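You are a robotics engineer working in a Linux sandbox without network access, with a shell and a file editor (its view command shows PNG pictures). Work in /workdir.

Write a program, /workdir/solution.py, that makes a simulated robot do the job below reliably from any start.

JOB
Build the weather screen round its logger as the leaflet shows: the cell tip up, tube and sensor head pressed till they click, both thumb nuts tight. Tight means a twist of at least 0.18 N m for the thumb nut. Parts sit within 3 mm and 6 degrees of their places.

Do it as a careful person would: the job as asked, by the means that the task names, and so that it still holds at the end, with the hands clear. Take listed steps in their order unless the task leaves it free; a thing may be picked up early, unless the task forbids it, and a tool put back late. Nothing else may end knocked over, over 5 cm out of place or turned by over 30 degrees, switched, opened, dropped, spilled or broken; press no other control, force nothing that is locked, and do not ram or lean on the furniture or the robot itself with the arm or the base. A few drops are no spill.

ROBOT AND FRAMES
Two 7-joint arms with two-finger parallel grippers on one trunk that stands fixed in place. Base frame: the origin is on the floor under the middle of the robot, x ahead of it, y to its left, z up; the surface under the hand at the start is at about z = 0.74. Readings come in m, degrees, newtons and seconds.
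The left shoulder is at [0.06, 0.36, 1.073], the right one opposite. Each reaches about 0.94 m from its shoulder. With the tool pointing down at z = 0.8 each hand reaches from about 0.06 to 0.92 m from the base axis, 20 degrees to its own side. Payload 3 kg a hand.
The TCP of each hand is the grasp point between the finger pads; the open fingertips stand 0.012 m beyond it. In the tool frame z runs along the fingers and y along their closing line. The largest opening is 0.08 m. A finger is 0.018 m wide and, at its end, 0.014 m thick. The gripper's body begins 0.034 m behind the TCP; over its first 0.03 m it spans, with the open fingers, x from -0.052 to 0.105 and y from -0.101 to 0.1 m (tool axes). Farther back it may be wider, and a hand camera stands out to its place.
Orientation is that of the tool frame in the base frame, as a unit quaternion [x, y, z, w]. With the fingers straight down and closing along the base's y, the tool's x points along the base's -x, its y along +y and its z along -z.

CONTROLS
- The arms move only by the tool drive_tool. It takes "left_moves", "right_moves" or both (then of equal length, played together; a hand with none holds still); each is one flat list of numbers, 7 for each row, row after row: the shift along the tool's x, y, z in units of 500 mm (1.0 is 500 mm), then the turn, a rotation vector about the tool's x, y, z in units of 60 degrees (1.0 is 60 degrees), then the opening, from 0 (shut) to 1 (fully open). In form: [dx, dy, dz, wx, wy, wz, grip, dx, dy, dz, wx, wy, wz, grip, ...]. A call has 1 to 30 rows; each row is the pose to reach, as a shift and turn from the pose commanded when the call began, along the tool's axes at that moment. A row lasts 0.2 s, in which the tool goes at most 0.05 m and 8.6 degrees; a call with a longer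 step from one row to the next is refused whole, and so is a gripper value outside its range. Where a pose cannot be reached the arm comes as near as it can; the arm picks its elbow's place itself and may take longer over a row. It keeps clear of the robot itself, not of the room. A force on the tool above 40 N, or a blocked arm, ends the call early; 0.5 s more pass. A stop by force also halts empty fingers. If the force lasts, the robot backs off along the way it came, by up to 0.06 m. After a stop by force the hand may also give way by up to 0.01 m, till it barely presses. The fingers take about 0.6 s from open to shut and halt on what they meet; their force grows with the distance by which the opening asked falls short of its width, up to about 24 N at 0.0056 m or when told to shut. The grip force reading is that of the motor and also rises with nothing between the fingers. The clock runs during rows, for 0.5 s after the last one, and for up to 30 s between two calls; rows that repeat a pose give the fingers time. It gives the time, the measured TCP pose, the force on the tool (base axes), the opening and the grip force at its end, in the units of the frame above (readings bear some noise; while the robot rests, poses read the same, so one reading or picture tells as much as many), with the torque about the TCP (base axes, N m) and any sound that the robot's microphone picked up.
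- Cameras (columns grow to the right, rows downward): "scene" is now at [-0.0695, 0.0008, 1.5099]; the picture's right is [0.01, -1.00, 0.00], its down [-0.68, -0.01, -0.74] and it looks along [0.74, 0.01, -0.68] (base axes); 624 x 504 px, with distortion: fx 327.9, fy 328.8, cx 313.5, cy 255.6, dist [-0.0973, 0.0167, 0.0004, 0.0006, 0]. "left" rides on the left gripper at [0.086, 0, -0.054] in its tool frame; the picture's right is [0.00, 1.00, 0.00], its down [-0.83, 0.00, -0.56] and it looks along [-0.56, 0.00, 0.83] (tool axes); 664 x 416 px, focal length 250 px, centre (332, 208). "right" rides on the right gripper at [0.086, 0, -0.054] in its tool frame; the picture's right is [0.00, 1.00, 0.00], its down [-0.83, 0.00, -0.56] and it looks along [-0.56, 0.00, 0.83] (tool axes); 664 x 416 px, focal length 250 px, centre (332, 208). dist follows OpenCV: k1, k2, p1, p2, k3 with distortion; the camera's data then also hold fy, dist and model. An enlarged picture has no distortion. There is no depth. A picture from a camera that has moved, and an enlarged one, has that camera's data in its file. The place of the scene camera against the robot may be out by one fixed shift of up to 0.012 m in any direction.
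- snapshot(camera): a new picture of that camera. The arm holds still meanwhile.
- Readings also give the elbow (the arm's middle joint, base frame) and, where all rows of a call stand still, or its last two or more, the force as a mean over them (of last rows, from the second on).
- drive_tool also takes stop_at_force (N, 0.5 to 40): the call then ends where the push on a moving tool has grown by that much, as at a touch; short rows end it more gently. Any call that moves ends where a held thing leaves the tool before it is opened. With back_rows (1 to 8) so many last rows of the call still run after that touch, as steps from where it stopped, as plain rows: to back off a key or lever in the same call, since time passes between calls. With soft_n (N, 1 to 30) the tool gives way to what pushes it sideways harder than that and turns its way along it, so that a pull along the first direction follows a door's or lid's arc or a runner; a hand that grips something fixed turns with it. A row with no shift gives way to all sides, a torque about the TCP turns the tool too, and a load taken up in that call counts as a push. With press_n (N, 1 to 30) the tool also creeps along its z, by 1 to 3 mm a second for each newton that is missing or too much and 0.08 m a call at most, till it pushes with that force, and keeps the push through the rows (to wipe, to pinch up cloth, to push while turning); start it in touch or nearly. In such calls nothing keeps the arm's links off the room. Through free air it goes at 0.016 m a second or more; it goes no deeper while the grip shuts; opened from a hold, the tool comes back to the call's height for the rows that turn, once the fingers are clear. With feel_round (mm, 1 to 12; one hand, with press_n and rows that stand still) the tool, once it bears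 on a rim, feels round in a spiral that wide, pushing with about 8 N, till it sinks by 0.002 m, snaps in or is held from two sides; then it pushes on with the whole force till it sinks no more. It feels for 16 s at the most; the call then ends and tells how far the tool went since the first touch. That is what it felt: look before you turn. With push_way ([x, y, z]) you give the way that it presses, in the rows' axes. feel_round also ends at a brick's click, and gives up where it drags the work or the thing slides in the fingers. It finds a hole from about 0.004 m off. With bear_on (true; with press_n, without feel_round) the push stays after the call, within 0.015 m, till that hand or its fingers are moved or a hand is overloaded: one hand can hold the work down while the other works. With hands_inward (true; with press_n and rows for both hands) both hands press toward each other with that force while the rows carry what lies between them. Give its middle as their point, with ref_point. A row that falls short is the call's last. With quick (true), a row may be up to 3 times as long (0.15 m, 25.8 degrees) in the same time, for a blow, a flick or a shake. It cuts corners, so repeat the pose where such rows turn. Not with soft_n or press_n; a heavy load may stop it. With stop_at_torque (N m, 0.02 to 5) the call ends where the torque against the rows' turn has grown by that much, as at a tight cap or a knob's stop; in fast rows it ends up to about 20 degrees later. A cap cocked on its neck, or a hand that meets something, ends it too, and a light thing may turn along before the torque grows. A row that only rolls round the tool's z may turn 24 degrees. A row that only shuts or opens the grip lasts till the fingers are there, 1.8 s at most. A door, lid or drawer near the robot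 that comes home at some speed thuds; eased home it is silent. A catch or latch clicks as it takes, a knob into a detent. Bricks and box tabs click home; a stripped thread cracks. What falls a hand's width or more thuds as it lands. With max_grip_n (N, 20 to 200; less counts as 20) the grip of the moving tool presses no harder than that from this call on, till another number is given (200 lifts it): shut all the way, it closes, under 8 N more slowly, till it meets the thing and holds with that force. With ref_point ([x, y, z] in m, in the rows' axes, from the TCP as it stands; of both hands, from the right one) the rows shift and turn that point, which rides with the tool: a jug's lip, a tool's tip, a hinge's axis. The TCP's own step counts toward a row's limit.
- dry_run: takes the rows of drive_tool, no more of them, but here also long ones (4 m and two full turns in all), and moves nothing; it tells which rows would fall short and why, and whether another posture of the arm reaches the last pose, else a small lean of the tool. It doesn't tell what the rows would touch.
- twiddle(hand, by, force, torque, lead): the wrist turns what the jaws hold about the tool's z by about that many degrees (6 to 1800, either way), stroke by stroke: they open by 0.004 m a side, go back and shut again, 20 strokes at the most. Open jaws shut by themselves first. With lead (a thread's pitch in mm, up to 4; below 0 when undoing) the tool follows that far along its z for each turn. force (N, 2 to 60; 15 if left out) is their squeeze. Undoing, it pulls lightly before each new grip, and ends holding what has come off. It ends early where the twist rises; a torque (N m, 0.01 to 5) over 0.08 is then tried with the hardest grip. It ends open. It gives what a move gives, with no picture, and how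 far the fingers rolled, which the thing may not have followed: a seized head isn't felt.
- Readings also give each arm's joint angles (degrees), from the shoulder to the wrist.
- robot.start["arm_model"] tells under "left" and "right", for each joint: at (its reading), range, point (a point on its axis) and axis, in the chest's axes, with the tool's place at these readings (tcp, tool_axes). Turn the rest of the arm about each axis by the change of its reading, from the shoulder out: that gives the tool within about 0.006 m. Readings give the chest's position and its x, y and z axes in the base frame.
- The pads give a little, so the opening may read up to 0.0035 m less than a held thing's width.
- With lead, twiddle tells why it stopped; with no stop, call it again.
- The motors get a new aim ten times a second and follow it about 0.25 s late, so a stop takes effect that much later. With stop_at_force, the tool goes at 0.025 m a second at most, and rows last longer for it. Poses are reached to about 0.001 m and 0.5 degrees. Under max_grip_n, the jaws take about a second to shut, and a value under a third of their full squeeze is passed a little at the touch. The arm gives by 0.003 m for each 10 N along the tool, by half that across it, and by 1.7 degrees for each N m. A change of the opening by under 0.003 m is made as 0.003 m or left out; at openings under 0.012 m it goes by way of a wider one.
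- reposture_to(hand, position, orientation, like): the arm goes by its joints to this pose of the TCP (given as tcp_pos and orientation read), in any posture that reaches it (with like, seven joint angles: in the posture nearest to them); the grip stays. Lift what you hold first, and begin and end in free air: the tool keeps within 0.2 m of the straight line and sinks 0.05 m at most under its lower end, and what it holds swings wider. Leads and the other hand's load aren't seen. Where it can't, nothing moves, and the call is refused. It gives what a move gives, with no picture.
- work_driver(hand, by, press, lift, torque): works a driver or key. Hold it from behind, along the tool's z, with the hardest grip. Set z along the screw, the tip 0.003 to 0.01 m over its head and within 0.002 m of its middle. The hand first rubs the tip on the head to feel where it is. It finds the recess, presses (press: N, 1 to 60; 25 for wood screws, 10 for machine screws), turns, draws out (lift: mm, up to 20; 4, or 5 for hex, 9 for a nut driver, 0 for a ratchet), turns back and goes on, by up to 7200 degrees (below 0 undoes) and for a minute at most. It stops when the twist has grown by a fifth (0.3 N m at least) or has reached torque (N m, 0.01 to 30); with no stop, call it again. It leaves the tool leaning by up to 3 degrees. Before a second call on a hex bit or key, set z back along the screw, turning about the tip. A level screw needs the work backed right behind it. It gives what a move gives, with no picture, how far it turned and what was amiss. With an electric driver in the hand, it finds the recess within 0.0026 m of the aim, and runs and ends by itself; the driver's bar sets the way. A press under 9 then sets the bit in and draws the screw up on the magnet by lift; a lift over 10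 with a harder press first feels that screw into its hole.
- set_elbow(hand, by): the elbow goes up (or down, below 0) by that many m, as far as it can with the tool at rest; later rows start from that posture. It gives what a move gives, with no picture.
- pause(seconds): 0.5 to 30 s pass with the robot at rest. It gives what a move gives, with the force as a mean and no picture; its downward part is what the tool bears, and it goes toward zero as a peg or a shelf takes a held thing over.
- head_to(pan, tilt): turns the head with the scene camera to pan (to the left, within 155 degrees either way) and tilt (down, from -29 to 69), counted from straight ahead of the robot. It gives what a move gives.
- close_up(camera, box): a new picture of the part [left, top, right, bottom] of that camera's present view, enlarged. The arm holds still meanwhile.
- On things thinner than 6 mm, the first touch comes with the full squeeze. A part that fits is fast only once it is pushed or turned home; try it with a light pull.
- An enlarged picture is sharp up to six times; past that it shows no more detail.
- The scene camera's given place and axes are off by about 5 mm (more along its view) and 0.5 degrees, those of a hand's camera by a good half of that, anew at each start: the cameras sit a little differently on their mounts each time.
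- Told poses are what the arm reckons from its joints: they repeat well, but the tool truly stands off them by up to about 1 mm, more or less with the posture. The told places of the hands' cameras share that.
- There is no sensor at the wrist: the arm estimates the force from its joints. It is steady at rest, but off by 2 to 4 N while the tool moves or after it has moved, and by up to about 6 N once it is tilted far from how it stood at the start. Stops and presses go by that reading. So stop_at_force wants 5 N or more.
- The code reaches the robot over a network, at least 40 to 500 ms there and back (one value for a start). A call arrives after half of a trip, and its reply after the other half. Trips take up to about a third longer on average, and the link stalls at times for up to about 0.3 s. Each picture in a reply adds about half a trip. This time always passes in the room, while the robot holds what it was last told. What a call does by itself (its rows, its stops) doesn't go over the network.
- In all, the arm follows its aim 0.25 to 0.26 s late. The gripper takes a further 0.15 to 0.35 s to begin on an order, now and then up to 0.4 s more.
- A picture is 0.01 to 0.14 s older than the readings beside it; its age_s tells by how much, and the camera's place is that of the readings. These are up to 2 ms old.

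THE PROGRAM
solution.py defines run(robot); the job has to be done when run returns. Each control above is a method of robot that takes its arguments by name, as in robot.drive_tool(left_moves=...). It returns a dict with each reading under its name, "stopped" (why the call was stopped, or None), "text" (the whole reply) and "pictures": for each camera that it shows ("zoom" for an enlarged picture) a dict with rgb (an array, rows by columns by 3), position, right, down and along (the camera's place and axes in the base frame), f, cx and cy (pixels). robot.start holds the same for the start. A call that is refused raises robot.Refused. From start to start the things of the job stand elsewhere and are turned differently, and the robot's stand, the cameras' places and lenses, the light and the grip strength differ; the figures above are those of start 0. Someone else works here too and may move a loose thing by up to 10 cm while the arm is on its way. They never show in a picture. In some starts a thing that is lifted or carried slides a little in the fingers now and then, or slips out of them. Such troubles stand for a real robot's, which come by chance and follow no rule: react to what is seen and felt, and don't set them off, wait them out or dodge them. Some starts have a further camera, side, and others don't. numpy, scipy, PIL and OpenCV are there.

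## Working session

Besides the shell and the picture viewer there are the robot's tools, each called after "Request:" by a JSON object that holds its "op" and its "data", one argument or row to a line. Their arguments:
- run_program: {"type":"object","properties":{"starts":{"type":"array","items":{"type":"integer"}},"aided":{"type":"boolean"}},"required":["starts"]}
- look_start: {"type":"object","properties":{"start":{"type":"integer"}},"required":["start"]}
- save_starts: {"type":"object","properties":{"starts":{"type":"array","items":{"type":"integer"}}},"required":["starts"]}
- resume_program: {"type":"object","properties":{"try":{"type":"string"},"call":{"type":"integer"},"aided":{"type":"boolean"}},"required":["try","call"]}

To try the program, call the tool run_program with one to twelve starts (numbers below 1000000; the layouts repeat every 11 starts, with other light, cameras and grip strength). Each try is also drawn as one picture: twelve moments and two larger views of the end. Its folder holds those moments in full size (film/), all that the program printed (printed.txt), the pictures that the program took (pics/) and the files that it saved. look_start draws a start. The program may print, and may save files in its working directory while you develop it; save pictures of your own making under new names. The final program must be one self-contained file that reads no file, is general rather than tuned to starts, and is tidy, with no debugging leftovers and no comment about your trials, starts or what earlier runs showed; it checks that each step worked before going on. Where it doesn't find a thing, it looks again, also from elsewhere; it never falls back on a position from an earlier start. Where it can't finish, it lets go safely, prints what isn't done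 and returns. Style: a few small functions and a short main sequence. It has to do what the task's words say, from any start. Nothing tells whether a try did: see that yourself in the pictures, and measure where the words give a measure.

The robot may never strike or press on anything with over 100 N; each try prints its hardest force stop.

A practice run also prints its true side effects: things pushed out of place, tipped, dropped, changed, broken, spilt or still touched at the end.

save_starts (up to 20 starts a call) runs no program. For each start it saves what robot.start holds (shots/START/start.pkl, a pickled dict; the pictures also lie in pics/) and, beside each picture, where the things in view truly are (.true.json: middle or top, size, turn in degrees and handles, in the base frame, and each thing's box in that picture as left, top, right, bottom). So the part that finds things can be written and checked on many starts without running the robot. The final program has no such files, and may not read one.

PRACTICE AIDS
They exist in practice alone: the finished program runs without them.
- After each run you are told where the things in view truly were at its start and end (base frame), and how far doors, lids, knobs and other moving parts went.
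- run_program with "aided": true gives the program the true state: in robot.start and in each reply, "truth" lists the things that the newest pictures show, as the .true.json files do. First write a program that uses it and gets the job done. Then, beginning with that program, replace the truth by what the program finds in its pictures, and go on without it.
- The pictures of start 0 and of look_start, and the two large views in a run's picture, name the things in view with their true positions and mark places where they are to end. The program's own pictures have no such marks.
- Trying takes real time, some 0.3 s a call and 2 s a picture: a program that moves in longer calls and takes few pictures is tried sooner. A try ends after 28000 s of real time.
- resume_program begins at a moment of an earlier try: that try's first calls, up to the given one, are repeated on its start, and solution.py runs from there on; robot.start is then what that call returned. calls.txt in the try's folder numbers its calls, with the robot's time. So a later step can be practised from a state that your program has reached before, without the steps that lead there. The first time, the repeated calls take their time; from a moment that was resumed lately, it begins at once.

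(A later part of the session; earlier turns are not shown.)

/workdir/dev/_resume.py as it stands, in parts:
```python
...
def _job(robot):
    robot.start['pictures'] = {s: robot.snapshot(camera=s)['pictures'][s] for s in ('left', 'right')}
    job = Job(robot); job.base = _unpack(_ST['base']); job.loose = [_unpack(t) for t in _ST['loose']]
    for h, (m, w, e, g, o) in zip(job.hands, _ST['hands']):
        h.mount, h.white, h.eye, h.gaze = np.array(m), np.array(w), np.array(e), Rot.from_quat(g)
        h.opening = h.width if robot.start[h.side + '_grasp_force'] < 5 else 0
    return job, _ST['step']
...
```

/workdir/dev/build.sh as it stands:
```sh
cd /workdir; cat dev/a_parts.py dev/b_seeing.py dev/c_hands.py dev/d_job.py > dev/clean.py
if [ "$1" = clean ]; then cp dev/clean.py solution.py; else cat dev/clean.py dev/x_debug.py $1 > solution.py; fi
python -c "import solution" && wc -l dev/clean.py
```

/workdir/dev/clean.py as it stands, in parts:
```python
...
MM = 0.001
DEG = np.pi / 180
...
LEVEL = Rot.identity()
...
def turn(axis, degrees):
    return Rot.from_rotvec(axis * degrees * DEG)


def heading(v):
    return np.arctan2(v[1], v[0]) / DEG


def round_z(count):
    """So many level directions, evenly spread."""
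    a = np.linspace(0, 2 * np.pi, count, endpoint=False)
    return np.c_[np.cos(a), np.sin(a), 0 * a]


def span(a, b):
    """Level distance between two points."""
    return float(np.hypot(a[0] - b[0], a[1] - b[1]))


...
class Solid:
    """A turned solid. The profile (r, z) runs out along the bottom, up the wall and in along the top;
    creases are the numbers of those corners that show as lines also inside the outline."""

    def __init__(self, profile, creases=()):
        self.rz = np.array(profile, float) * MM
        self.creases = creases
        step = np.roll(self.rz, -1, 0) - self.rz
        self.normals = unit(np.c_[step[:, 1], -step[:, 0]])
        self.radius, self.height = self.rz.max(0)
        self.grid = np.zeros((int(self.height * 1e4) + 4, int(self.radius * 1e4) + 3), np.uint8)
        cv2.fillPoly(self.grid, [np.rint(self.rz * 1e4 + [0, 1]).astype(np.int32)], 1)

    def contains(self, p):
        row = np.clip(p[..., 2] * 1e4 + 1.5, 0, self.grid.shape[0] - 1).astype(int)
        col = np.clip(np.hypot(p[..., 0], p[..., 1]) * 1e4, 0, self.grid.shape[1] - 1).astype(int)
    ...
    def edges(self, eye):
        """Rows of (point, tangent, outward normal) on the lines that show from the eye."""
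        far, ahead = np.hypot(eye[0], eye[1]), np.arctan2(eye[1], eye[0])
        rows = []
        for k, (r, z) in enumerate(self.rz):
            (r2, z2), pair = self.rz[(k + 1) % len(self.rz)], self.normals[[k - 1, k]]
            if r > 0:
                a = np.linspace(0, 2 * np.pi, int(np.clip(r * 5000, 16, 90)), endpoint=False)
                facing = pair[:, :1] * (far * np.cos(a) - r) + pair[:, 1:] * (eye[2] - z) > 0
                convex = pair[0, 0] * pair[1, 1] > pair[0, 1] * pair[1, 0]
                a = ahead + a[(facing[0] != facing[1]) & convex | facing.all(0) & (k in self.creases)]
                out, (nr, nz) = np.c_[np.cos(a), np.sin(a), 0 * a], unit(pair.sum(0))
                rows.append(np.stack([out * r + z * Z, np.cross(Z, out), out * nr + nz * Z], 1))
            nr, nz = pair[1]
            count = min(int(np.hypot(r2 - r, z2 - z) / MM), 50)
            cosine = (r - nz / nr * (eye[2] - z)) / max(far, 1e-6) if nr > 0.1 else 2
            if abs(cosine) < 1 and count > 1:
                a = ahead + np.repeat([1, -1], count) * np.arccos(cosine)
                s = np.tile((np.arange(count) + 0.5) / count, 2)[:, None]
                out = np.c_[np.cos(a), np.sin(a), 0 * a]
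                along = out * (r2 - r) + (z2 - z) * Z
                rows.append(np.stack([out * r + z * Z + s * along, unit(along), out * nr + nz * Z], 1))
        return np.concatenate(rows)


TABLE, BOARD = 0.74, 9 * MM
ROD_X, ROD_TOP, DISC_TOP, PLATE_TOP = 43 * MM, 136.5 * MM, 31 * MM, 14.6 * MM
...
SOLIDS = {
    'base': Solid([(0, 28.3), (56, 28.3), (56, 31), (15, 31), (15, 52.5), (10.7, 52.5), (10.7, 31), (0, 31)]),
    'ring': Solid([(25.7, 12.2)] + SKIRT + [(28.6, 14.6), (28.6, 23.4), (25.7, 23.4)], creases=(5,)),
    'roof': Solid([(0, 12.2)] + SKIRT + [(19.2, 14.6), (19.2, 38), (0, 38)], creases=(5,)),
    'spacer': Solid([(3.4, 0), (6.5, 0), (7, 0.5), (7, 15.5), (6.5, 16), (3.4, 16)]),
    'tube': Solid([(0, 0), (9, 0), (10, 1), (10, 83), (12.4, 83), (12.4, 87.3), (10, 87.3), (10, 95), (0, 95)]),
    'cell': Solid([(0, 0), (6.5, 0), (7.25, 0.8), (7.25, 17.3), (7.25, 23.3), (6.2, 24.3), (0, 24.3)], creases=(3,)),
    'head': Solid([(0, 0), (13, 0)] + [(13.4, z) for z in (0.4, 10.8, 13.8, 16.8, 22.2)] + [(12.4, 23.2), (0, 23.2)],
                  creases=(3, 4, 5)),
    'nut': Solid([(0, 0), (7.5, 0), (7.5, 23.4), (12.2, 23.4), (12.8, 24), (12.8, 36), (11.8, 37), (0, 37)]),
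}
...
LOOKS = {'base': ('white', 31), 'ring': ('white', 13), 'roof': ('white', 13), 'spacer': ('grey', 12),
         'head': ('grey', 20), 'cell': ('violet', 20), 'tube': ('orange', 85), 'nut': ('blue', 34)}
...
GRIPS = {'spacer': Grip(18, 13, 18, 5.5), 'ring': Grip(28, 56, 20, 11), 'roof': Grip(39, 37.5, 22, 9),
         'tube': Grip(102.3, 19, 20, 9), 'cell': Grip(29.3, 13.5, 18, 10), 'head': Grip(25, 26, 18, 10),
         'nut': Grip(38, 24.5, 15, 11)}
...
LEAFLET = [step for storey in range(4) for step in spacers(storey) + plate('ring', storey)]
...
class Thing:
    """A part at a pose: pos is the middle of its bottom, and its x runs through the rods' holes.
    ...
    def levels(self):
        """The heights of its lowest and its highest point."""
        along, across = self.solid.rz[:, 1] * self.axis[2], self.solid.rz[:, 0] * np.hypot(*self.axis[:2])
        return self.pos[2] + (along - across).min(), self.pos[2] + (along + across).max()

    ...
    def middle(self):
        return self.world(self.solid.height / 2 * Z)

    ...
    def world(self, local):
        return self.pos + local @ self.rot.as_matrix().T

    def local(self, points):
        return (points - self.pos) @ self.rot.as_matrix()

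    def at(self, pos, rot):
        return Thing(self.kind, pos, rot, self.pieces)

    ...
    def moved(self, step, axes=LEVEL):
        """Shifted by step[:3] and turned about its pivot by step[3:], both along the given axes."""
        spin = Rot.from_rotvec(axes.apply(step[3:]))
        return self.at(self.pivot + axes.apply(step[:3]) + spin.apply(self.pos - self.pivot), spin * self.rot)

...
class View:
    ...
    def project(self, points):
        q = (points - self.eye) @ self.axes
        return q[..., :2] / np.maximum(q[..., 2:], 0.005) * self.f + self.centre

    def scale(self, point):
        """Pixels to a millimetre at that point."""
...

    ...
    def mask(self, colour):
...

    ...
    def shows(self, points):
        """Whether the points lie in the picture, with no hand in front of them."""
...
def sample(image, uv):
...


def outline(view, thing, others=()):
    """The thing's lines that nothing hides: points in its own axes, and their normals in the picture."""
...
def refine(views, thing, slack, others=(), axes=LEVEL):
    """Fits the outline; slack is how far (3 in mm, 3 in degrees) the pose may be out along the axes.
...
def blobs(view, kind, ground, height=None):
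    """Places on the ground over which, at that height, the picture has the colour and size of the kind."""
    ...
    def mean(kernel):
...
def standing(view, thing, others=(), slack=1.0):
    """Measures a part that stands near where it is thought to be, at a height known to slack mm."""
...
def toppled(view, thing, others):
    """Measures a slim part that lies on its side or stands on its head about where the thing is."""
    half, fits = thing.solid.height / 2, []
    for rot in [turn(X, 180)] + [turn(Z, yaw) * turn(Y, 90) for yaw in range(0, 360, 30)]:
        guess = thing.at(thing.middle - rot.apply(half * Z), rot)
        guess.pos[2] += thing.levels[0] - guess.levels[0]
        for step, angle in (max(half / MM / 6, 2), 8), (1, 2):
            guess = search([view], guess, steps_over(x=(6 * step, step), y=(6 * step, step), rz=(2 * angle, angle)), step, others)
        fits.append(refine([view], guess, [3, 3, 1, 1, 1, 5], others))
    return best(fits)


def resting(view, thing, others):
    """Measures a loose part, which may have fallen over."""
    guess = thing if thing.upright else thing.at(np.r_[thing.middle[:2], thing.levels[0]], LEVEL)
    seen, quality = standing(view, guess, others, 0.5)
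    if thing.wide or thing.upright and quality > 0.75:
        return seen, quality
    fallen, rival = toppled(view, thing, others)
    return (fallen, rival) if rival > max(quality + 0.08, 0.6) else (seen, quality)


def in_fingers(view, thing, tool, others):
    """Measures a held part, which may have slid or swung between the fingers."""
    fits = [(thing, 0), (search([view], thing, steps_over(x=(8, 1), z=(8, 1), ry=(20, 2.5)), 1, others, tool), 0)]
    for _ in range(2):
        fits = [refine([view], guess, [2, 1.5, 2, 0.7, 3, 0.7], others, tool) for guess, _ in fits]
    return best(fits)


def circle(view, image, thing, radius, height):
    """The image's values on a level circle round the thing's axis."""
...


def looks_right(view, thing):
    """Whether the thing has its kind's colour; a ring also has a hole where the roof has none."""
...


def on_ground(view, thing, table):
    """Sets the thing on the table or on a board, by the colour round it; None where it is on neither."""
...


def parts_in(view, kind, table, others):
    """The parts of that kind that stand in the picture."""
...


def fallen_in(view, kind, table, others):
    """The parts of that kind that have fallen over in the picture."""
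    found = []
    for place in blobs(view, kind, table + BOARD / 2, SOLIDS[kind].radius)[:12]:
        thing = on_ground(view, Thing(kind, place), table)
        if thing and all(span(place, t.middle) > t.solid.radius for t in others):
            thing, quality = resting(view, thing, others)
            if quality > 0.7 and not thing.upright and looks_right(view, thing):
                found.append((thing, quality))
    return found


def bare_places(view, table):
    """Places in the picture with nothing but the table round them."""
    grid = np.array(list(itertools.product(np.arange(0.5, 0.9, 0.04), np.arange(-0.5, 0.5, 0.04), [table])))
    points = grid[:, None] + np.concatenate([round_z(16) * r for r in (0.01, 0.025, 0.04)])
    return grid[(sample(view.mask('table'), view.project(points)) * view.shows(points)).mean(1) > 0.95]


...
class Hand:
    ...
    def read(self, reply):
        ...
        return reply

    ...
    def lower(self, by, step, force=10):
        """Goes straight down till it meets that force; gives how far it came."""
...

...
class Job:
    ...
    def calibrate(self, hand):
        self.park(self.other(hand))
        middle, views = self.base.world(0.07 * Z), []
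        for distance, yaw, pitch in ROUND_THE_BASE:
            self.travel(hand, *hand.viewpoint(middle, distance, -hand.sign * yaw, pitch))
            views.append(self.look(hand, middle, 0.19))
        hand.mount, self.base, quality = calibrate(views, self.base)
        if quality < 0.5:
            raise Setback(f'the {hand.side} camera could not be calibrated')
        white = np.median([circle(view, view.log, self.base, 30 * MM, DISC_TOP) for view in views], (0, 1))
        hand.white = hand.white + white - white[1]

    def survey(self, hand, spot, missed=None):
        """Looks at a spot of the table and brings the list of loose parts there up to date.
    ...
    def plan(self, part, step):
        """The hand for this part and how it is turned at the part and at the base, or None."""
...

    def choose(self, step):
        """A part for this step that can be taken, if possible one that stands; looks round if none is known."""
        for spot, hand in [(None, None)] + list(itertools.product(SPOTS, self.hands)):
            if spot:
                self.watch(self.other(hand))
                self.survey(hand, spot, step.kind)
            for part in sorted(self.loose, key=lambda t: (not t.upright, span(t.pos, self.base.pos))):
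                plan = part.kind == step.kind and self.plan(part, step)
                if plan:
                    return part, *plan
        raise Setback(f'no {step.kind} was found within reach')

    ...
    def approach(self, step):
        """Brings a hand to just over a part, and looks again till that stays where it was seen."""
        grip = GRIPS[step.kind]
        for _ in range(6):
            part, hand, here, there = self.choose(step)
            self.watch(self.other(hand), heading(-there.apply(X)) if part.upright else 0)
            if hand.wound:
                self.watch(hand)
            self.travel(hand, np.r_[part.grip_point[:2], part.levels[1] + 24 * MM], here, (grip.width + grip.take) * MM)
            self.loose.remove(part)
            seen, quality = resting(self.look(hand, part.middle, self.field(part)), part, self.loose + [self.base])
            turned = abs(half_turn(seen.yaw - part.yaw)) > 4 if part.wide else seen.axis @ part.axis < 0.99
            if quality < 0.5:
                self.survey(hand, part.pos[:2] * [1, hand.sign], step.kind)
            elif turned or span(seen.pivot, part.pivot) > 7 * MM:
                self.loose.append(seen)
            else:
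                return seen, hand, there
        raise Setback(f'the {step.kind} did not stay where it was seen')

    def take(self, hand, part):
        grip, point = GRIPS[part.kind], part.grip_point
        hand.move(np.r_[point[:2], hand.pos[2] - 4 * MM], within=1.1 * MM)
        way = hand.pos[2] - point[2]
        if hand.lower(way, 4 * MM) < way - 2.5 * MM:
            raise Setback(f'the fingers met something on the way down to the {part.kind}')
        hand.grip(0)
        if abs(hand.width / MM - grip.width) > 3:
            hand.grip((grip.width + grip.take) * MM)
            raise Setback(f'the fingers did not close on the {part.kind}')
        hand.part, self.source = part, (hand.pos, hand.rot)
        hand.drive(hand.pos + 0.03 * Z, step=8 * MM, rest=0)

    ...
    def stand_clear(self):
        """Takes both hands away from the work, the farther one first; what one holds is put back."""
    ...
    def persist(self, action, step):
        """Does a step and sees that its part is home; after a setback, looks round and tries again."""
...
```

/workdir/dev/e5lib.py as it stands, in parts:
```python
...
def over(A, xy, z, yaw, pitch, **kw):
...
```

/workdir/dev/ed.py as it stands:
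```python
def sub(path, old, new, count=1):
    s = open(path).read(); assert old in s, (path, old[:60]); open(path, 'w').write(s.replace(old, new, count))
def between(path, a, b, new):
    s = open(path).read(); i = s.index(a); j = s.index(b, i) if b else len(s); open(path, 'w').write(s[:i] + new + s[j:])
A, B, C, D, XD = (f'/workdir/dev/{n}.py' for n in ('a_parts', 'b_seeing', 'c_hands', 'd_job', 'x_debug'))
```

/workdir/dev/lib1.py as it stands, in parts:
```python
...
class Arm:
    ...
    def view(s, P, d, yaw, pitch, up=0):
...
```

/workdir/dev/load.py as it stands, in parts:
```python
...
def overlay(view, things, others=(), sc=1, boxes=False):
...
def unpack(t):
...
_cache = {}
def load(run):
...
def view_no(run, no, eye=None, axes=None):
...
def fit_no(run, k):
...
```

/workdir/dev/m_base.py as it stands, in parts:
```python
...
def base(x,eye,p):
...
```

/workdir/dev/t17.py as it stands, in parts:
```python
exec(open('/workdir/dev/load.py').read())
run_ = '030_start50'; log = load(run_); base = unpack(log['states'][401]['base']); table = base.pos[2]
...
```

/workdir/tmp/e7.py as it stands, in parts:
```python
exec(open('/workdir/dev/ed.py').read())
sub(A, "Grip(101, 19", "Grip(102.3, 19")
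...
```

View /workdir/tmp/a.png

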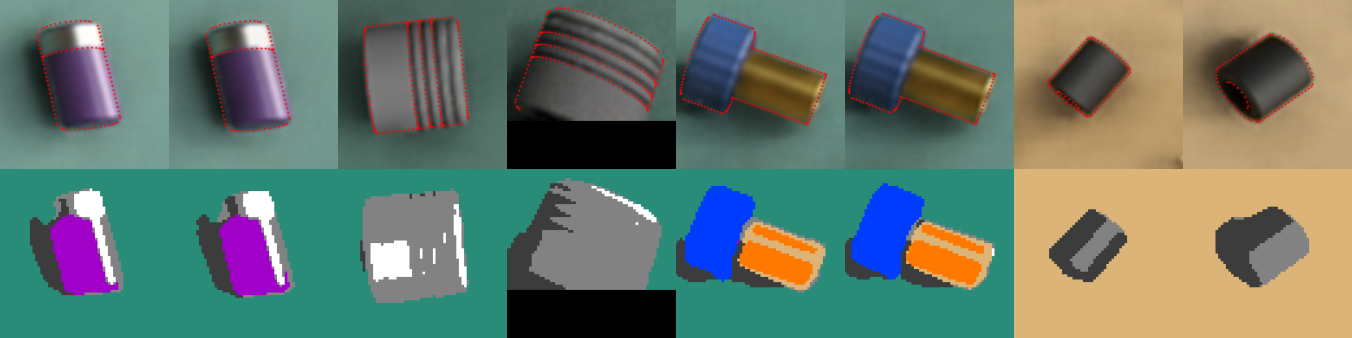

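```bash
cd /workdir && cat > tmp/e8.py <<'E'
exec(open('/workdir/dev/ed.py').read())
between(B, "def fallen_in(", "def bare_places", '''def fallen_in(view, kind, table, others):
    """The parts of that kind that have fallen over in the picture; grey ones must fit well, as shadows are grey too."""
    things = [on_ground(view, Thing(kind, place), table) for place in blobs(view, kind, table + BOARD / 2, SOLIDS[kind].radius)[:12]]
    fits = [resting(view, thing, others) for thing in things if thing]
    return [(thing, quality) for thing, quality in fits if not thing.upright and (quality > 0.8 or LOOKS[kind][0] != 'grey')]


''')
sub(B, "max(quality + 0.08, 0.6)", "max(quality + 0.08, 0.55)")
sub(D, "def choose(self, step):", "def choose(self, step, doubted):")
sub(D, "plan = part.kind == step.kind and self.plan(part, step)", "plan = part.kind == step.kind and all(span(part.middle, p) > 8 * MM for p in doubted) and self.plan(part, step)")
sub(D, '''        grip = GRIPS[step.kind]
        for _ in range(6):
            part, hand, here, there = self.choose(step)
''', '''        grip, doubted = GRIPS[step.kind], []
        for _ in range(8):
            part, hand, here, there = self.choose(step, doubted)
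''')
sub(D, "            if quality < 0.5:\n                self.survey(", "            if quality < 0.5:\n                doubted.append(part.middle)\n                self.survey(")
E
python tmp/e8.py; cat > dev/r3.py <<'E'
def _run(robot):
    job, k = _job(robot)
    for step in LEAFLET[k:]:
        job.persist(job.fit, step)
    job.stand_clear()
E
grep STEP runs/030_start50/log.txt | cut -c1-130 | head -3
```

```text
 685.0 STEP 12 Step(kind='tube', x=0, mouth=52.5, leave=30.7, home=30.7) call 401 q3 [-22, -18]
 766.7 STEP 13 Step(kind='cell', x=0, mouth=125.7, leave=111, home=111) call 444 q3 [-5, -18]
 901.6 STEP 13 Step(kind='cell', x=0, mouth=125.7, leave=111, home=111) call 503 q3 [8, -23]
```

```bash
cd /workdir && python dev/mkresume.py 030_start50 444 dev/r3.py
```

```text
1094 dev/clean.py
state of call 444 step 13
```

Request:
{"op": "resume_program", "data": {
  "try": "030_start50",
  "call": 444
}}

```text
start 50: the program ran to its end; ended at 1626 s after 321 calls; force stops 0; side effects: none; picture: runs/031_start50/film.png
truly, at the start (base frame, m): screen base middle [0.788, -0.02, 0.808], turned -79.0 degrees; louvre ring middle [0.667, 0.161, 0.752], turned -81.0 degrees; louvre ring middle [0.666, 0.337, 0.752], turned -98.0 degrees; louvre ring middle [0.845, 0.17, 0.752], turned -70.0 degrees; louvre ring middle [0.826, 0.366, 0.752], turned -83.0 degrees; screen roof middle [0.808, -0.203, 0.759], turned -77.0 degrees; spacer middle [0.607, -0.129, 0.757], turned -88.0 degrees; spacer middle [0.609, -0.179, 0.757], turned -88.0 degrees; spacer middle [0.611, -0.229, 0.757], turned -88.0 degrees; spacer middle [0.613, -0.279, 0.757], turned -88.0 degrees; spacer middle [0.615, -0.329, 0.757], turned -88.0 degrees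; spacer middle [0.657, -0.127, 0.757], turned -88.0 degrees; spacer middle [0.659, -0.177, 0.757], turned -88.0 degrees; spacer middle [0.661, -0.227, 0.757], turned -88.0 degrees; spacer middle [0.663, -0.277, 0.757], turned -88.0 degrees; spacer middle [0.665, -0.327, 0.757], turned -88.0 degrees
truly, at the end (base frame, m): screen base middle [0.788, -0.02, 0.808], turned -79.0 degrees; louvre ring middle [0.789, -0.02, 0.805], turned -79.0 degrees; louvre ring middle [0.788, -0.02, 0.823], turned -78.0 degrees; louvre ring middle [0.789, -0.019, 0.787], turned -79.0 degrees; louvre ring middle [0.789, -0.02, 0.842], turned -79.0 degrees; screen roof middle [0.808, -0.203, 0.759], turned -77.0 degrees; spacer middle [0.615, -0.328, 0.757], turned -88.0 degrees; spacer middle [0.63, -0.198, 0.755], turned -120.0 degrees; logger cell middle [0.788, -0.02, 0.863], turned -59.0 degrees; logger tube middle [0.788, -0.02, 0.818], turned -37.0 degrees; sensor head middle [0.606, -0.06, 0.751], turned -91.0 degrees; thumb nut middle [0.724, -0.342, 0.752], turned -19.0 degrees; thumb nut middle [0.721, 0.104, 0.758], turned -156.0 degrees; spacer board middle [0.636, -0.226, 0.747], turned -88.0 degrees; logger board middle [0.892, -0.39, 0.753], turned -63.0 degrees
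nd, rot = self.fetch(step)
                ~~~~~~~~~~^^^^^^
  File "solution.py", line 887, in fetch
    part, hand, there = self.approach(step)
                        ~~~~~~~~~~~~~^^^^^^
  File "solution.py", line 833, in approach
    part, hand, here, there = self.choose(step, doubted)
                              ~~~~~~~~~~~^^^^^^^^^^^^^^^
  File "solution.py", line 824, in choose
    raise Setback(f'no {step.kind} was found within reach')
<run_path>.Setback: no head was found within reach

cpu 337 ['SETBACK no head was found within reach call 584', 'SETBACK no head was found within reach call 643', 'SETBACK no head was found within reach call 703', 'SETBACK no head was found within reach call 765']
```

```bash
cd /workdir && grep -v "base \[" runs/031_start50/log.txt | grep -E "STEP|plan|lying q=0\.[6-9]|set_down|survey|lower|SETB" | cut -c1-210 | head -36
```

```text
 766.9 STEP 13 Step(kind='cell', x=0, mouth=125.7, leave=111, home=111) call 446 q3 [-5, -18]
 770.6   fit1 v[0] lying q=0.69 cell [ 577.4 -455.1  747.2] tilt [56.8  7.6] yaw -172.8 [ 1.   0.1 -0. ]
 770.6 survey v0 right (0.66, 0.3) roof(809,-201,740) spacer(602,-27,740) spacer(616,-327,749) cell_(577,-455,747)
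 770.6  plan cell [ 577.4 -455.1  747.2] tilt [56.8  7.6] yaw -172.8 ('right', '(8,-42)', False)
 778.1   fit3 v[1] lying q=0.74 cell [ 578.5 -455.4  749. ] tilt [56.4  9.8] yaw -167.4 [ 1.   0.2 -0. ]
 782.5   lower 18.4 -> 18.5
 789.6   set_down [660.  -20.  763.4] (-0,25) axis [39.9  4.1 91.6]
 798.1   lower 22.0 -> 13.4
 804.6   fit5 v[3] lying q=0.67 cell [660.2 -19.  764.3] tilt [0.5 1.1] yaw -15.8 [ 0.  0. -1.]
 804.6 survey v3 right [0.7 0. ] roof(809,-201,740) spacer(616,-327,749) cell(661,-19,740) spacer(609,-22,740) spacer(600,-29,740)
 804.6  plan cell [660.5 -18.6 739.8] tilt [0. 0.] yaw 0.0 ('right', '(-0,10)', '(-0,10)')
 812.3   fit7 v[4] lying q=0.66 cell [661.3 -19.4 765. ] tilt [-0.2 -0.1] yaw -0.1 [-0. -0. -1.]
 816.6   lower 15.0 -> 15.0
 831.5   lower 8.9 -> 9.0
 833.2   lower 9.6 -> 8.5
 835.8 STEP 14 Step(kind='head', x=0, mouth=135.3, leave=117.5, home=117.5) call 487 q3 [-1, -18]
 839.3 survey v10 right (0.66, 0.3) roof(809,-201,740) spacer(609,-22,740) spacer(600,-29,740) spacer(616,-327,749)
 851.7 survey v11 left (0.66, 0.3) roof(809,-201,740) spacer(609,-22,740) spacer(600,-29,740) spacer(616,-327,749)
 860.3   fit47 v[12] lying q=0.66 head [977.5 -58.4 753.9] tilt [50.6 26.9] yaw 28.1 [0.9 0.5 0. ]
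 860.3 survey v12 right (0.87, 0.3) spacer(609,-22,740) spacer(600,-29,740) spacer(616,-327,749) roof(810,-201,740)
 869.5 survey v13 left (0.87, 0.3) spacer(609,-22,740) spacer(600,-29,740) spacer(616,-327,749) roof(810,-201,740)
 876.5   fit59 v[14] lying q=0.67 head [ 965.2 -153.1  754.1] tilt [10.9 56.2] yaw -103.0 [ 0.2  1.  -0. ]
 876.5 survey v14 right (0.76, 0.0) spacer(609,-22,740) spacer(600,-29,740) spacer(616,-327,749) roof(810,-201,740) spacer(725,113,741)
 887.2   fit69 v[15] lying q=0.65 head [775.3 -88.6 754.3] tilt [-36.2  44.4] yaw 119.9 [-0.6  0.8  0. ]
 887.2 survey v15 left (0.76, 0.0) spacer(616,-327,749) roof(810,-201,740)
 898.0   fit71 v[16] lying q=0.88 head [594.2 -12.9 754.5] tilt [ 34.4 -45.8] yaw 131.7 [ 0.6 -0.8 -0. ]
 898.0 survey v16 right (0.6, 0.05) spacer(616,-327,749) roof(810,-201,740) head_(594,-13,754) spacer(630,-197,750)
 898.0  plan head [594.2 -12.9 754.5] tilt [ 34.4 -45.8] yaw 131.7 ('right', '(-53,-10)', False)
 912.0   fit83 v[17] lying q=0.82 head [593.7 -14.3 756.1] tilt [ 33.5 -46.5] yaw 125.4 [ 0.6 -0.8 -0. ]
 917.5   lower 31.4 -> 31.8
 925.7   set_down [620.  -60.  761.7] (-0,25) axis [83.  -2.1 55.7]
 934.0   lower 22.0 -> 13.4
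 940.7   fit85 v[19] lying q=0.83 head [614.3 -58.1 754.1] tilt [57.1  4.6] yaw -162.2 [ 1.   0.1 -0. ]
 940.7 survey v19 right [0.6 0.1] spacer(616,-327,749) roof(810,-201,740) head_(614,-58,754) spacer(630,-197,750)
 940.7  plan head [614.3 -58.1 754.1] tilt [57.1  4.6] yaw -162.2 ('right', '(5,-34)', False)
 954.6   fit99 v[20] lying q=0.82 head [614.5 -58.  756. ] tilt [57.2  3.1] yaw -176.6 [ 1.   0.1 -0. ]
```

```bash
cd /workdir && grep -v "base \[" runs/031_start50/log.txt | grep -E "STEP|plan|lying q=0\.[6-9]|set_down|survey|lower|SETB" | cut -c1-190 | sed -n 37,46p; python - <<'E'
exec(open('/workdir/dev/load.py').read())
run_ = '031_start50'; log = load(run_); base = unpack(log['states'][446]['base']); table = base.pos[2]
p = np.array([.606, -.06, .751]); ims = []
for no in range(21, 45):
    v = view_no(run_, no)
    if not v.shows(p[None])[0] or len(ims) > 4: continue
    t = Thing('head', [*p[:2], table]); s, qs = standing(v, t, [base]); f, q = toppled(v, t, [base])
    print(no, [i for i, b in enumerate(blobs(v, 'head', table + BOARD / 2)) if span(b, p) < 0.02], 'up %.2f fallen %.2f' % (qs, q), f.axis, looks_right(v, s), on_ground(v, t, table) is not None)
    u = v.project(p).astype(int); im = cv2.rotate(overlay(v, [s], sc=4), cv2.ROTATE_180); r = 130
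    pal = np.array([[60,60,60],[130,130,130],[200,0,160],[255,60,0],[0,120,255],[255,255,255],[120,180,220],[120,140,40]], np.uint8)
    tm = cv2.resize(pal[v.tints], None, fx=4, fy=4, interpolation=0)
    crop = lambda a: np.pad(a, ((r, r), (r, r), (0, 0)))[u[1] * 4:u[1] * 4 + 2 * r, u[0] * 4:u[0] * 4 + 2 * r][::-1, ::-1]
    ims.append(np.vstack([crop(im), crop(tm)]))
cv2.imwrite('/workdir/tmp/a.png', cv2.resize(np.hstack(ims), None, fx=.75, fy=.75, interpolation=cv2.INTER_AREA))
E
```

```text
 960.0   lower 29.8 -> 29.4
 967.2   set_down [620.  -60.  763.5] (-0,25) axis [52.  -2.9 85.3]
 975.8   lower 22.0 -> 13.6
 982.4 survey v22 right [0.6 0.1] spacer(616,-327,749) roof(810,-201,740) spacer(630,-197,750)
 994.9 survey v23 right (0.66, 0.3) roof(810,-201,740) spacer(616,-328,749)
1007.1 survey v24 left (0.66, 0.3) roof(810,-201,740) spacer(616,-328,749)
1017.1   fit133 v[25] lying q=0.68 head [977.6 -58.6 754. ] tilt [50.3 27.4] yaw 21.1 [0.9 0.5 0. ]
1017.1 survey v25 right (0.87, 0.3) spacer(616,-328,749) roof(810,-202,740)
1026.9 survey v26 left (0.87, 0.3) spacer(616,-328,749) roof(810,-202,740) spacer(986,57,740)
1033.8   fit141 v[27] lying q=0.64 head [976.  -46.8 753.8] tilt [ 23.1 -52.4] yaw -62.3 [ 0.4 -0.9  0. ]
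21 [] up 0.00 fallen 0.00 [ 0. -0. -1.] False True
22 [0] up 0.43 fallen 0.51 [ 0. -0. -1.] True True
28 [1] up 0.43 fallen 0.45 [-0. -0. -1.] True True
29 [0] up 0.51 fallen 0.51 [-0. -0. -1.] True True
30 [0] up 0.52 fallen 0.49 [ 0.  0. -1.] True True
```

View /workdir/tmp/a.png

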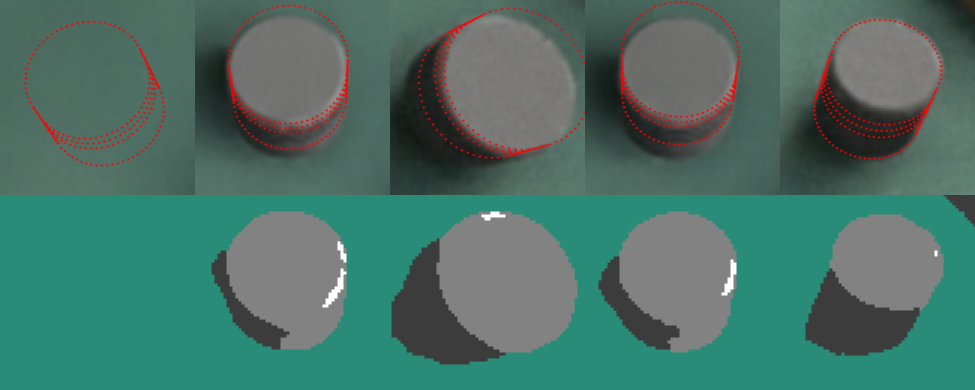

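```bash
cd /workdir && cat > dev/t18.py <<'E'
exec(open('/workdir/dev/load.py').read())
def head(zs, creases): return Solid([(0, 0), (13, 0)] + [(13.4, z) for z in (0.4, *zs, 22.2)] + [(12.4, 23.2), (0, 23.2)], creases=creases)
def cell(zs, creases): return Solid([(0, 0), (6.5, 0), (7.25, 0.8)] + [(7.25, z) for z in (*zs, 23.3)] + [(6.2, 24.3), (0, 24.3)], creases=creases)
variants = {'head': {'none': head((), ()), '3': head((10.8, 13.8, 16.8), (3, 4, 5)), '1+rim': head((10.8,), (3, 4)), '1+top': head((10.8,), (3, 5)), '2+rim': head((10.8, 13.8), (3, 4, 5))},
            'cell': {'none': cell((), ()), '1': cell((17.3,), (3,))}}
import collections
res = collections.defaultdict(list)
for d in sorted(glob.glob('/workdir/runs/02[04]*')) + ['031_start50']:
    run_ = d.split('/')[-1]; log = load(run_); st = log['states'][min(log['states'])]; base = unpack(st['base'])
    for kind, vs in variants.items():
        hover = [f for f in log['fits'] if f['why'] == 'standing' and f['thing'][0] == kind and f['q'] > 0.7]
        if run_[:3] == '031':
            if kind != 'head': continue
            true, nos = Thing('head', [.606, -.06, base.pos[2]]), [22, 28, 29, 30]
        elif hover: true, nos = unpack(hover[0]['thing']), range(5, 9)
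        else: continue
        for no in nos:
            v = view_no(run_, no)
            if not v.shows(true.world(round_z(4) * 0.015)).all() or v.scale(true.pos) > 2.5: continue
            for name, s in vs.items():
                SOLIDS[kind] = s
                t, q = standing(v, Thing(kind, true.pos + [0.003, -0.002, 0]), [base]); res[kind, name, 'survey'].append((q, span(t.pos, true.pos) * 1000))
        for k, f in enumerate(log['fits']):
            if f['why'] == 'sight' and f['thing'][0] == kind == 'head' and len(f['views']) == 1 and f['q'] > 0.85:
                for name, s in vs.items():
                    SOLIDS[kind] = s
                    (v,), t, o, _ = fit_no(run_, k); t = Thing(kind, t.pos, t.rot); rot = v.hands[0][1]
                    for slide in ([0, 0, -3, 0, 0, 0], [3, 0, -5, 0, 8, 0]):
                        n, q = in_fingers(v, t.moved(np.array(slide) * np.repeat([MM, DEG], 3), rot), rot, o); res[kind, name, 'slid'].append((q, np.linalg.norm(n.pos - t.pos) * 1000))
                break
    _cache.clear()
for k in sorted(res, key=lambda k: (k[0], k[2])):
    r = np.array(res[k]); print(k, len(r), 'q', np.sort(r[:, 0])[:7] * 100, 'med %.2f' % np.median(r[:, 0]), 'err', np.sort(r[:, 1])[::-1][:5])
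E
python dev/t18.py
```

```text
('cell', 'none', 'survey') 30 q [48.8 67.5 70.1 71.2 77.5 77.9 78.3] med 0.86 err [6.  4.  3.3 2.4 2.3]
('cell', '1', 'survey') 30 q [53.6 64.9 70.2 70.5 71.1 73.2 79.4] med 0.85 err [6.4 4.3 3.3 2.3 2.3]
('head', 'none', 'slid') 28 q [61.8 67.9 72.5 74.4 80.2 80.7 92.5] med 0.96 err [3.6 3.3 3.1 2.4 0.3]
('head', '3', 'slid') 28 q [72.6 72.7 73.2 90.4 90.4 93.9 93.9] med 0.96 err [0.7 0.7 0.5 0.5 0.5]
('head', '1+rim', 'slid') 28 q [51.1 52.2 54.7 57.4 57.9 58.5 58.7] med 0.61 err [3.4 3.  2.9 2.8 2. ]
('head', '1+top', 'slid') 28 q [43.7 46.5 72.1 76.  84.  84.1 86.2] med 0.90 err [7.2 6.2 0.6 0.6 0.5]
('head', '2+rim', 'slid') 28 q [74.5 75.4 75.4 79.6 79.8 79.9 79.9] med 0.80 err [1.4 0.6 0.6 0.2 0.2]
('head', 'none', 'survey') 29 q [69.7 73.6 78.9 80.2 82.6 83.5 87.2] med 0.99 err [7.5 5.9 3.3 2.2 2. ]
('head', '3', 'survey') 29 q [37.1 42.6 43.1 46.5 47.5 51.5 51.9] med 0.64 err [10.7  5.5  5.2  5.   4.3]
('head', '1+rim', 'survey') 29 q [52.6 57.6 62.9 65.7 66.1 68.4 71.3] med 0.78 err [9.5 6.9 2.9 1.8 1.8]
('head', '1+top', 'survey') 29 q [52.5 62.4 62.9 63.2 65.3 66.4 69.3] med 0.79 err [10.7  8.9  2.7  1.6  1.6]
('head', '2+rim', 'survey') 29 q [44.1 50.  54.1 56.2 56.9 60.9 62.9] med 0.71 err [9.7 6.9 2.9 1.7 1.7]
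```

```bash
cd /workdir && cat > tmp/e9.py <<'E'
exec(open('/workdir/dev/ed.py').read())
between(A, "    'cell': Solid(", "    'nut': Solid(", '''    'cell': Solid([(0, 0), (6.5, 0), (7.25, 0.8), (7.25, 23.3), (6.2, 24.3), (0, 24.3)], stripes=(17.3,)),
    'head': Solid([(0, 0), (13, 0), (13.4, 0.4), (13.4, 22.2), (12.4, 23.2), (0, 23.2)], stripes=(10.8, 13.8, 16.8)),
''')
sub(A, '''creases are the numbers of those corners that show as lines also inside the outline."""

    def __init__(self, profile, creases=()):
        self.rz = np.array(profile, float) * MM
        self.creases = creases
''', '''creases are the numbers of those corners that show as lines also inside the outline, and stripes
    the heights of lines on its wall, which show where that is seen squarely."""

    def __init__(self, profile, creases=(), stripes=()):
        self.rz, self.creases, self.stripes = np.array(profile, float) * MM, creases, stripes
''')
sub(A, '''        return np.concatenate(rows)


TABLE''', '''        a = np.linspace(-1, 1, 21)
        a = ahead + a[np.cos(a) * far > 0.7 * np.linalg.norm(eye)]
        out = np.c_[np.cos(a), np.sin(a), 0 * a]
        rows += [np.stack([out * self.radius + z * MM * Z, np.cross(Z, out), out], 1) for z in self.stripes]
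        return np.concatenate(rows)


TABLE''')
E
python tmp/e9.py; sh dev/build.sh; python - <<'E'
s = open('/workdir/dev/t18.py').read()
i, j = s.index("variants = "), s.index("import collections")
s = s[:i] + "variants = {k: {'new': SOLIDS[k]} for k in ('head', 'cell')}\n" + s[j:]
s = s.replace("        for no in nos:", """        for f in hover[:1]:
            (v,), t, o, _ = fit_no(run_, [x is f for x in log['fits']].index(True)); t = Thing(kind, t.pos)
            q = standing(v, t, o, .5)[1]; res[kind, 'up', 'hover'].append((q, 0)); res[kind, 'margin', 'hover'].append((q - toppled(v, t, o)[1], 0))
        for no in nos:""")
open('/workdir/dev/t18b.py', 'w').write(s)
E
python dev/t18b.py
```

```text
1097 dev/clean.py
('cell', 'up', 'hover') 14 q [66.7 73.2 78.6 79.1 81.  82.9 84.5] med 0.85 err [0. 0. 0. 0. 0.]
('cell', 'margin', 'hover') 14 q [-5.2 -1.5 -0.5  0.5  2.6  2.7  3.3] med 0.03 err [0. 0. 0. 0. 0.]
('cell', 'new', 'survey') 30 q [48.8 67.5 71.2 75.  77.5 79.  81.2] med 0.86 err [6.4 4.3 3.3 2.4 2.3]
('head', 'up', 'hover') 14 q [83.7 85.9 86.3 86.7 88.5 90.4 91. ] med 0.91 err [0. 0. 0. 0. 0.]
('head', 'margin', 'hover') 14 q [11.6 14.4 17.7 17.7 18.6 18.9 19.1] med 0.19 err [0. 0. 0. 0. 0.]
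('head', 'new', 'slid') 28 q [70.9 70.9 74.4 77.5 95.  95.  95.8] med 0.97 err [2.4 2.4 0.8 0.7 0.1]
('head', 'new', 'survey') 29 q [35.7 54.3 69.7 78.9 82.6 83.5 87.2] med 0.99 err [10.1  9.9  3.2  2.2  2. ]
```

```bash
cd /workdir && cat > tmp/e10.py <<'E'
exec(open('/workdir/dev/ed.py').read())
sub(A, ", stripes=(17.3,)),", "),")
sub(A, "which show where that is seen squarely", "which show where that is seen squarely from near by")
sub(A, "a = ahead + a[np.cos(a) * far > 0.7 * np.linalg.norm(eye)]", "a = ahead + a[(np.cos(a) * far > 0.7 * np.linalg.norm(eye)) & (far < 0.2)]")
between(B, "def resting(", "def in_fingers(", '''def by_its_band(view, cell):
    """Turns the cell end for end if its silver band, which is at its tip, shows at the other end."""
    around = turn(Z, heading(cell.local(view.eye))).apply(round_z(18)[np.arange(-2, 3)]) * cell.solid.radius
    wall = cell.world(around + np.array([3.5, 5, 19.3, 20.8])[:, None, None] * MM * Z)
    foot, tip = (sample(view.log, view.project(wall)) @ [0.5, -1, 0.5]).reshape(2, -1).mean(1)
    return cell.at(cell.world(cell.solid.height * Z), cell.rot * turn(X, 180)) if tip > foot + 0.05 else cell


def resting(view, thing, others):
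    """Measures a loose part, which may have fallen over."""
    guess = thing if thing.upright else thing.at(np.r_[thing.middle[:2], thing.levels[0]], LEVEL)
    seen, quality = standing(view, guess, others, 0.5)
    if not thing.wide and (quality < 0.75 or not thing.upright):
        fallen, rival = toppled(view, thing, others)
        if rival > max(quality + 0.08, 0.55):
            seen, quality = fallen, rival
    return by_its_band(view, seen) if thing.kind == 'cell' else seen, quality


''')
E
python tmp/e10.py; sh dev/build.sh; python - <<'E'
exec(open('/workdir/dev/load.py').read())
def vals(view, cell):
    around = turn(Z, heading(cell.local(view.eye))).apply(round_z(18)[np.arange(-2, 3)]) * cell.solid.radius
    wall = cell.world(around + np.array([3.5, 5, 19.3, 20.8])[:, None, None] * MM * Z)
    return np.rint((sample(view.log, view.project(wall)) @ [0.5, -1, 0.5]).reshape(2, -1).mean(1) * 100).astype(int)
for d in sorted(glob.glob('/workdir/runs/02[04]*')) + ['031_start50']:
    run_ = d.split('/')[-1]; log = load(run_)
    for k, f in enumerate(log['fits']):
        if f['why'] in ('standing', 'toppled') and f['thing'][0] == 'cell' and f['q'] > 0.6:
            (v,), t, o, _ = fit_no(run_, k); n, q = resting(v, unpack(f['start']), o)
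            print(run_[-2:], vals(v, t), '%.2f' % q, np.rint(n.axis).astype(int), end=' | ')
    _cache.clear()
E
python dev/t18b.py | grep head
```

```text
1106 dev/clean.py
44 [34 -8] 0.92 [0 0 1] | 45 [31 -8] 0.95 [0 0 1] | 46 [ 30 -10] 0.88 [0 0 1] | 46 [31 -9] 0.91 [0 0 1] | 46 [ 28 -10] 0.87 [0 0 1] | 47 [34 -8] 0.90 [0 0 1] | 48 [34 -9] 0.92 [0 0 1] | 50 [ 32 -10] 0.82 [0 0 1] | 51 [32 -9] 0.96 [0 0 1] | 52 [33 -8] 0.90 [0 0 1] | 53 [31 -9] 0.80 [0 0 1] | 54 [35 -9] 0.95 [0 0 1] | 44 [34 -8] 0.95 [0 0 1] | 49 [34 -9] 0.95 [0 0 1] | 50 [ 32 -10] 0.84 [0 0 1] | 55 [35 -9] 0.87 [0 0 1] | 50 [31 -4] 0.63 [1 0 0] | 50 [34 -2] 0.83 [1 0 0] | 50 [12 -5] 0.82 [0 0 1] | 50 [-6 11] 0.74 [0 0 1] | 50 [ 27 -19] 0.80 [0 0 1] | 50 [-19  27] 0.80 [0 0 1] | ('head', 'up', 'hover') 14 q [83.7 85.9 86.3 86.7 88.5 90.4 91. ] med 0.91 err [0. 0. 0. 0. 0.]
('head', 'margin', 'hover') 14 q [11.6 14.4 17.7 17.7 18.6 18.9 19.1] med 0.19 err [0. 0. 0. 0. 0.]
('head', 'new', 'slid') 28 q [70.9 70.9 74.4 77.5 95.  95.  95.8] med 0.97 err [2.4 2.4 0.8 0.7 0.1]
('head', 'new', 'survey') 29 q [69.7 73.6 78.9 80.2 82.6 83.5 87.2] med 0.99 err [7.5 5.9 3.3 2.2 2. ]
```

```bash
cd /workdir && cat > tmp/e11.py <<'E'
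exec(open('/workdir/dev/ed.py').read())
sub(B, "refine([view], guess, [3, 3, 1, 1, 1, 5], others)", "refine([view], guess, [3, 3, 2, 1, 1, 5], others)")
sub(D, "if hand.lower(way, 4 * MM) < way - 2.5 * MM:", "if hand.lower(way if part.upright else way + 4 * MM, 3 * MM) < way - 3 * MM:")
E
python tmp/e11.py; python dev/mkresume.py 031_start50 487 dev/r3.py
```

```text
1106 dev/clean.py
state of call 487 step 14
```

Request:
{"op": "resume_program", "data": {
  "try": "031_start50",
  "call": 485
}}

```text
start 50: the program ran to its end; ended at 1031 s after 92 calls; force stops 0; side effects: none; picture: runs/032_start50/film.png
truly, at the start (base frame, m): screen base middle [0.788, -0.02, 0.808], turned -79.0 degrees; louvre ring middle [0.667, 0.161, 0.752], turned -81.0 degrees; louvre ring middle [0.666, 0.337, 0.752], turned -98.0 degrees; louvre ring middle [0.845, 0.17, 0.752], turned -70.0 degrees; louvre ring middle [0.826, 0.366, 0.752], turned -83.0 degrees; screen roof middle [0.808, -0.203, 0.759], turned -77.0 degrees; spacer middle [0.607, -0.129, 0.757], turned -88.0 degrees; spacer middle [0.609, -0.179, 0.757], turned -88.0 degrees; spacer middle [0.611, -0.229, 0.757], turned -88.0 degrees; spacer middle [0.613, -0.279, 0.757], turned -88.0 degrees; spacer middle [0.615, -0.329, 0.757], turned -88.0 degrees; spacer middle [0.657, -0.127, 0.757], turned -88.0 degrees; spacer middle [0.659, -0.177, 0.757], turned -88.0 degrees; spacer middle [0.661, -0.227, 0.757], turned -88.0 degrees; spacer middle [0.663, -0.277, 0.757], turned -88.0 degrees; spacer middle [0.665, -0.327, 0.757], turned -88.0 degrees
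truly, at the end (base frame, m): screen base middle [0.788, -0.02, 0.808], turned -79.0 degrees; louvre ring middle [0.789, -0.02, 0.805], turned -79.0 degrees; louvre ring middle [0.788, -0.02, 0.823], turned -79.0 degrees; louvre ring middle [0.789, -0.019, 0.787], turned -79.0 degrees; louvre ring middle [0.789, -0.02, 0.842], turned -79.0 degrees; screen roof middle [0.808, -0.203, 0.759], turned -77.0 degrees; spacer middle [0.615, -0.328, 0.757], turned -88.0 degrees; spacer middle [0.63, -0.198, 0.755], turned -120.0 degrees; logger cell middle [0.788, -0.02, 0.863], turned -62.0 degrees; logger tube middle [0.788, -0.02, 0.818], turned -37.0 degrees; sensor head middle [0.6, -0.024, 0.754], turned -144.0 degrees; thumb nut middle [0.724, -0.342, 0.752], turned -19.0 degrees; thumb nut middle [0.721, 0.104, 0.758], turned -156.0 degrees; spacer board middle [0.636, -0.226, 0.747], turned -88.0 degrees
^^^^^^^^^^^^^^^^^^^^^^^^^^^^^^^^^^^^^^^^^^^^^^^^^^^^^^^^^^^^^^^^^
  File "solution.py", line 660, in travel
    self.move(pos + max(height - pos[2], 0) * Z, rot, within=6 * MM)
    ~~~~~~~~~^^^^^^^^^^^^^^^^^^^^^^^^^^^^^^^^^^^^^^^^^^^^^^^^^^^^^^^
  File "solution.py", line 1121, in g
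    r = f(*a, **k)
  File "solution.py", line 651, in move
    raise Setback(f'the {self.side} hand did not get where it was sent ({stopped})')
<run_path>.Setback: the right hand did not get where it was sent (None)

cpu 52 ['SETBACK the right hand did not get where it was sent (None) call 512', 'SETBACK the right hand did not get where it was sent (None) call 534', 'SETBACK the right hand did not get where it was sent (None) call 557', 'SETBACK the right hand did not get where it was sent (None) call 579']
```

```bash
cd /workdir && grep -v "base \[" runs/032_start50/log.txt | grep -E "STEP|plan|lying q=0\.[6-9]|set_down|lower|SETB|slowmove|wound" | cut -c1-210 | head -14; sed -n 505,513p runs/032_start50/calls.txt
```

```text
 834.5 STEP 14 Step(kind='head', x=0, mouth=135.3, leave=117.5, home=117.5) call 489 q3 [-1, -18]
 839.5   fit1 v[0] lying q=0.60 head [753.9 -74.8 754.6] tilt [-11.7  56.1] yaw 75.6 [-0.2  1.   0. ]
 857.7   fit13 v[2] lying q=0.69 head [977.  -58.8 754.2] tilt [50.7 26.8] yaw 27.6 [0.9 0.5 0. ]
 857.7   fit17 v[2] lying q=0.62 head [ 974.5 -101.6  753.8] tilt [-10.5 -56.3] yaw -110.5 [-0.2 -1.   0. ]
 868.1   fit19 v[3] lying q=0.69 head [1038.1  260.1  754. ] tilt [ -8.6 -56.6] yaw 81.9 [-0.2 -1.  -0. ]
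 868.1   fit21 v[3] lying q=0.75 head [998.9  44.7 754.6] tilt [ -8.7 -56.6] yaw 81.0 [-0.2 -1.  -0. ]
 876.0   fit23 v[4] lying q=0.77 head [984.7 -44.3 754. ] tilt [ -9.  -56.6] yaw 82.0 [-0.2 -1.  -0. ]
 876.0   fit25 v[4] lying q=0.76 head [ 965.1 -152.8  754.2] tilt [11.5 56.1] yaw -102.4 [ 0.2  1.  -0. ]
 885.7   fit31 v[5] lying q=0.83 head [605.5 -32.3 754.7] tilt [-32.7  47. ] yaw -52.3 [-0.6  0.8 -0. ]
 885.7   fit33 v[5] lying q=0.74 head [997.4  33.1 754.7] tilt [12.4 55.9] yaw -101.7 [ 0.2  1.  -0. ]
 885.7  plan head [605.5 -32.3 754.7] tilt [-32.7  47. ] yaw -52.3 ('right', '(125,-42)', False)
 898.6 SETBACK the right hand did not get where it was sent (None) call 512
 935.3 STEP 14 Step(kind='head', x=0, mouth=135.3, leave=117.5, home=117.5) call 530 q3 [1, -11]
 935.3  plan head [605.5 -32.3 754.7] tilt [-32.7  47. ] yaw -52.3 ('right', '(125,-42)', False)
505 885.9 s close_up
506 892.6 s drive_tool
507 895.8 s drive_tool
508 896.7 s drive_tool
509 897.6 s drive_tool
510 898.6 s drive_tool
511 901.1 s drive_tool
512 905.2 s drive_tool
513 907.8 s drive_tool
```

```bash
cd /workdir && cat > dev/t19.py <<'E'
exec(open('/workdir/dev/load.py').read())
import re
rows = []
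for d in sorted(glob.glob('/workdir/runs/020*')) + ['/workdir/runs/031_start50']:
    run_ = d.split('/')[-1]; log = load(run_); st = log['states'][min(log['states'])]; base = unpack(st['base']); table = base.pos[2]
    for no in (6, 7, 13, 14) if run_[:3] == '020' else range(10, 17):
        v = view_no(run_, no)
        for kind in ('spacer', 'head'):
            for t, q in parts_in(v, kind, table, [base]) + (fallen_in(v, kind, table, [base]) if run_[:3] == '031' else []):
                u = Thing(kind, [*t.middle[:2], table + BOARD / 2])
                s = sum(circle(v, v.mask(n), u, u.solid.radius + 9 * MM, 0).mean() for n in ('board', 'table'))
                rows.append((kind, t.upright, t.pos[0] > 0.955 or t.pos[0] < 0.56 or t.pos[1] > -0.1 and run_[:3] == '020', s, q, t.pos))
    _cache.clear()
for kind in ('spacer', 'head'):
    for up in (True, False):
        for false in (False, True):
            r = [x for x in rows if x[:3] == (kind, up, false)]
            print(kind, 'up' if up else 'fallen', 'FALSE' if false else 'true', len(r), 'share', np.sort([x[3] for x in r])[::-1 if false else 1][:12] * 100, [x[5][:2] * 1000 for x in r][:4] if false else '')
E
python dev/t19.py
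```

```text
spacer up true 131 share [51.7 58.6 58.7 61.5 64.5 67.4 79.2 83.3 83.3 83.3 83.3 83.3] 
spacer up FALSE 0 share [] []
spacer fallen true 2 share [ 92.4 100. ] 
spacer fallen FALSE 0 share [] []
head up true 29 share [65.8 69.3 75.1 75.1 75.6 75.7 75.7 76.1 76.1 76.7 76.8 77. ] 
head up FALSE 0 share [] []
head fallen true 2 share [ 25. 100.] 
head fallen FALSE 1 share [54.4] [array([ 968.9, -129.6])]
```

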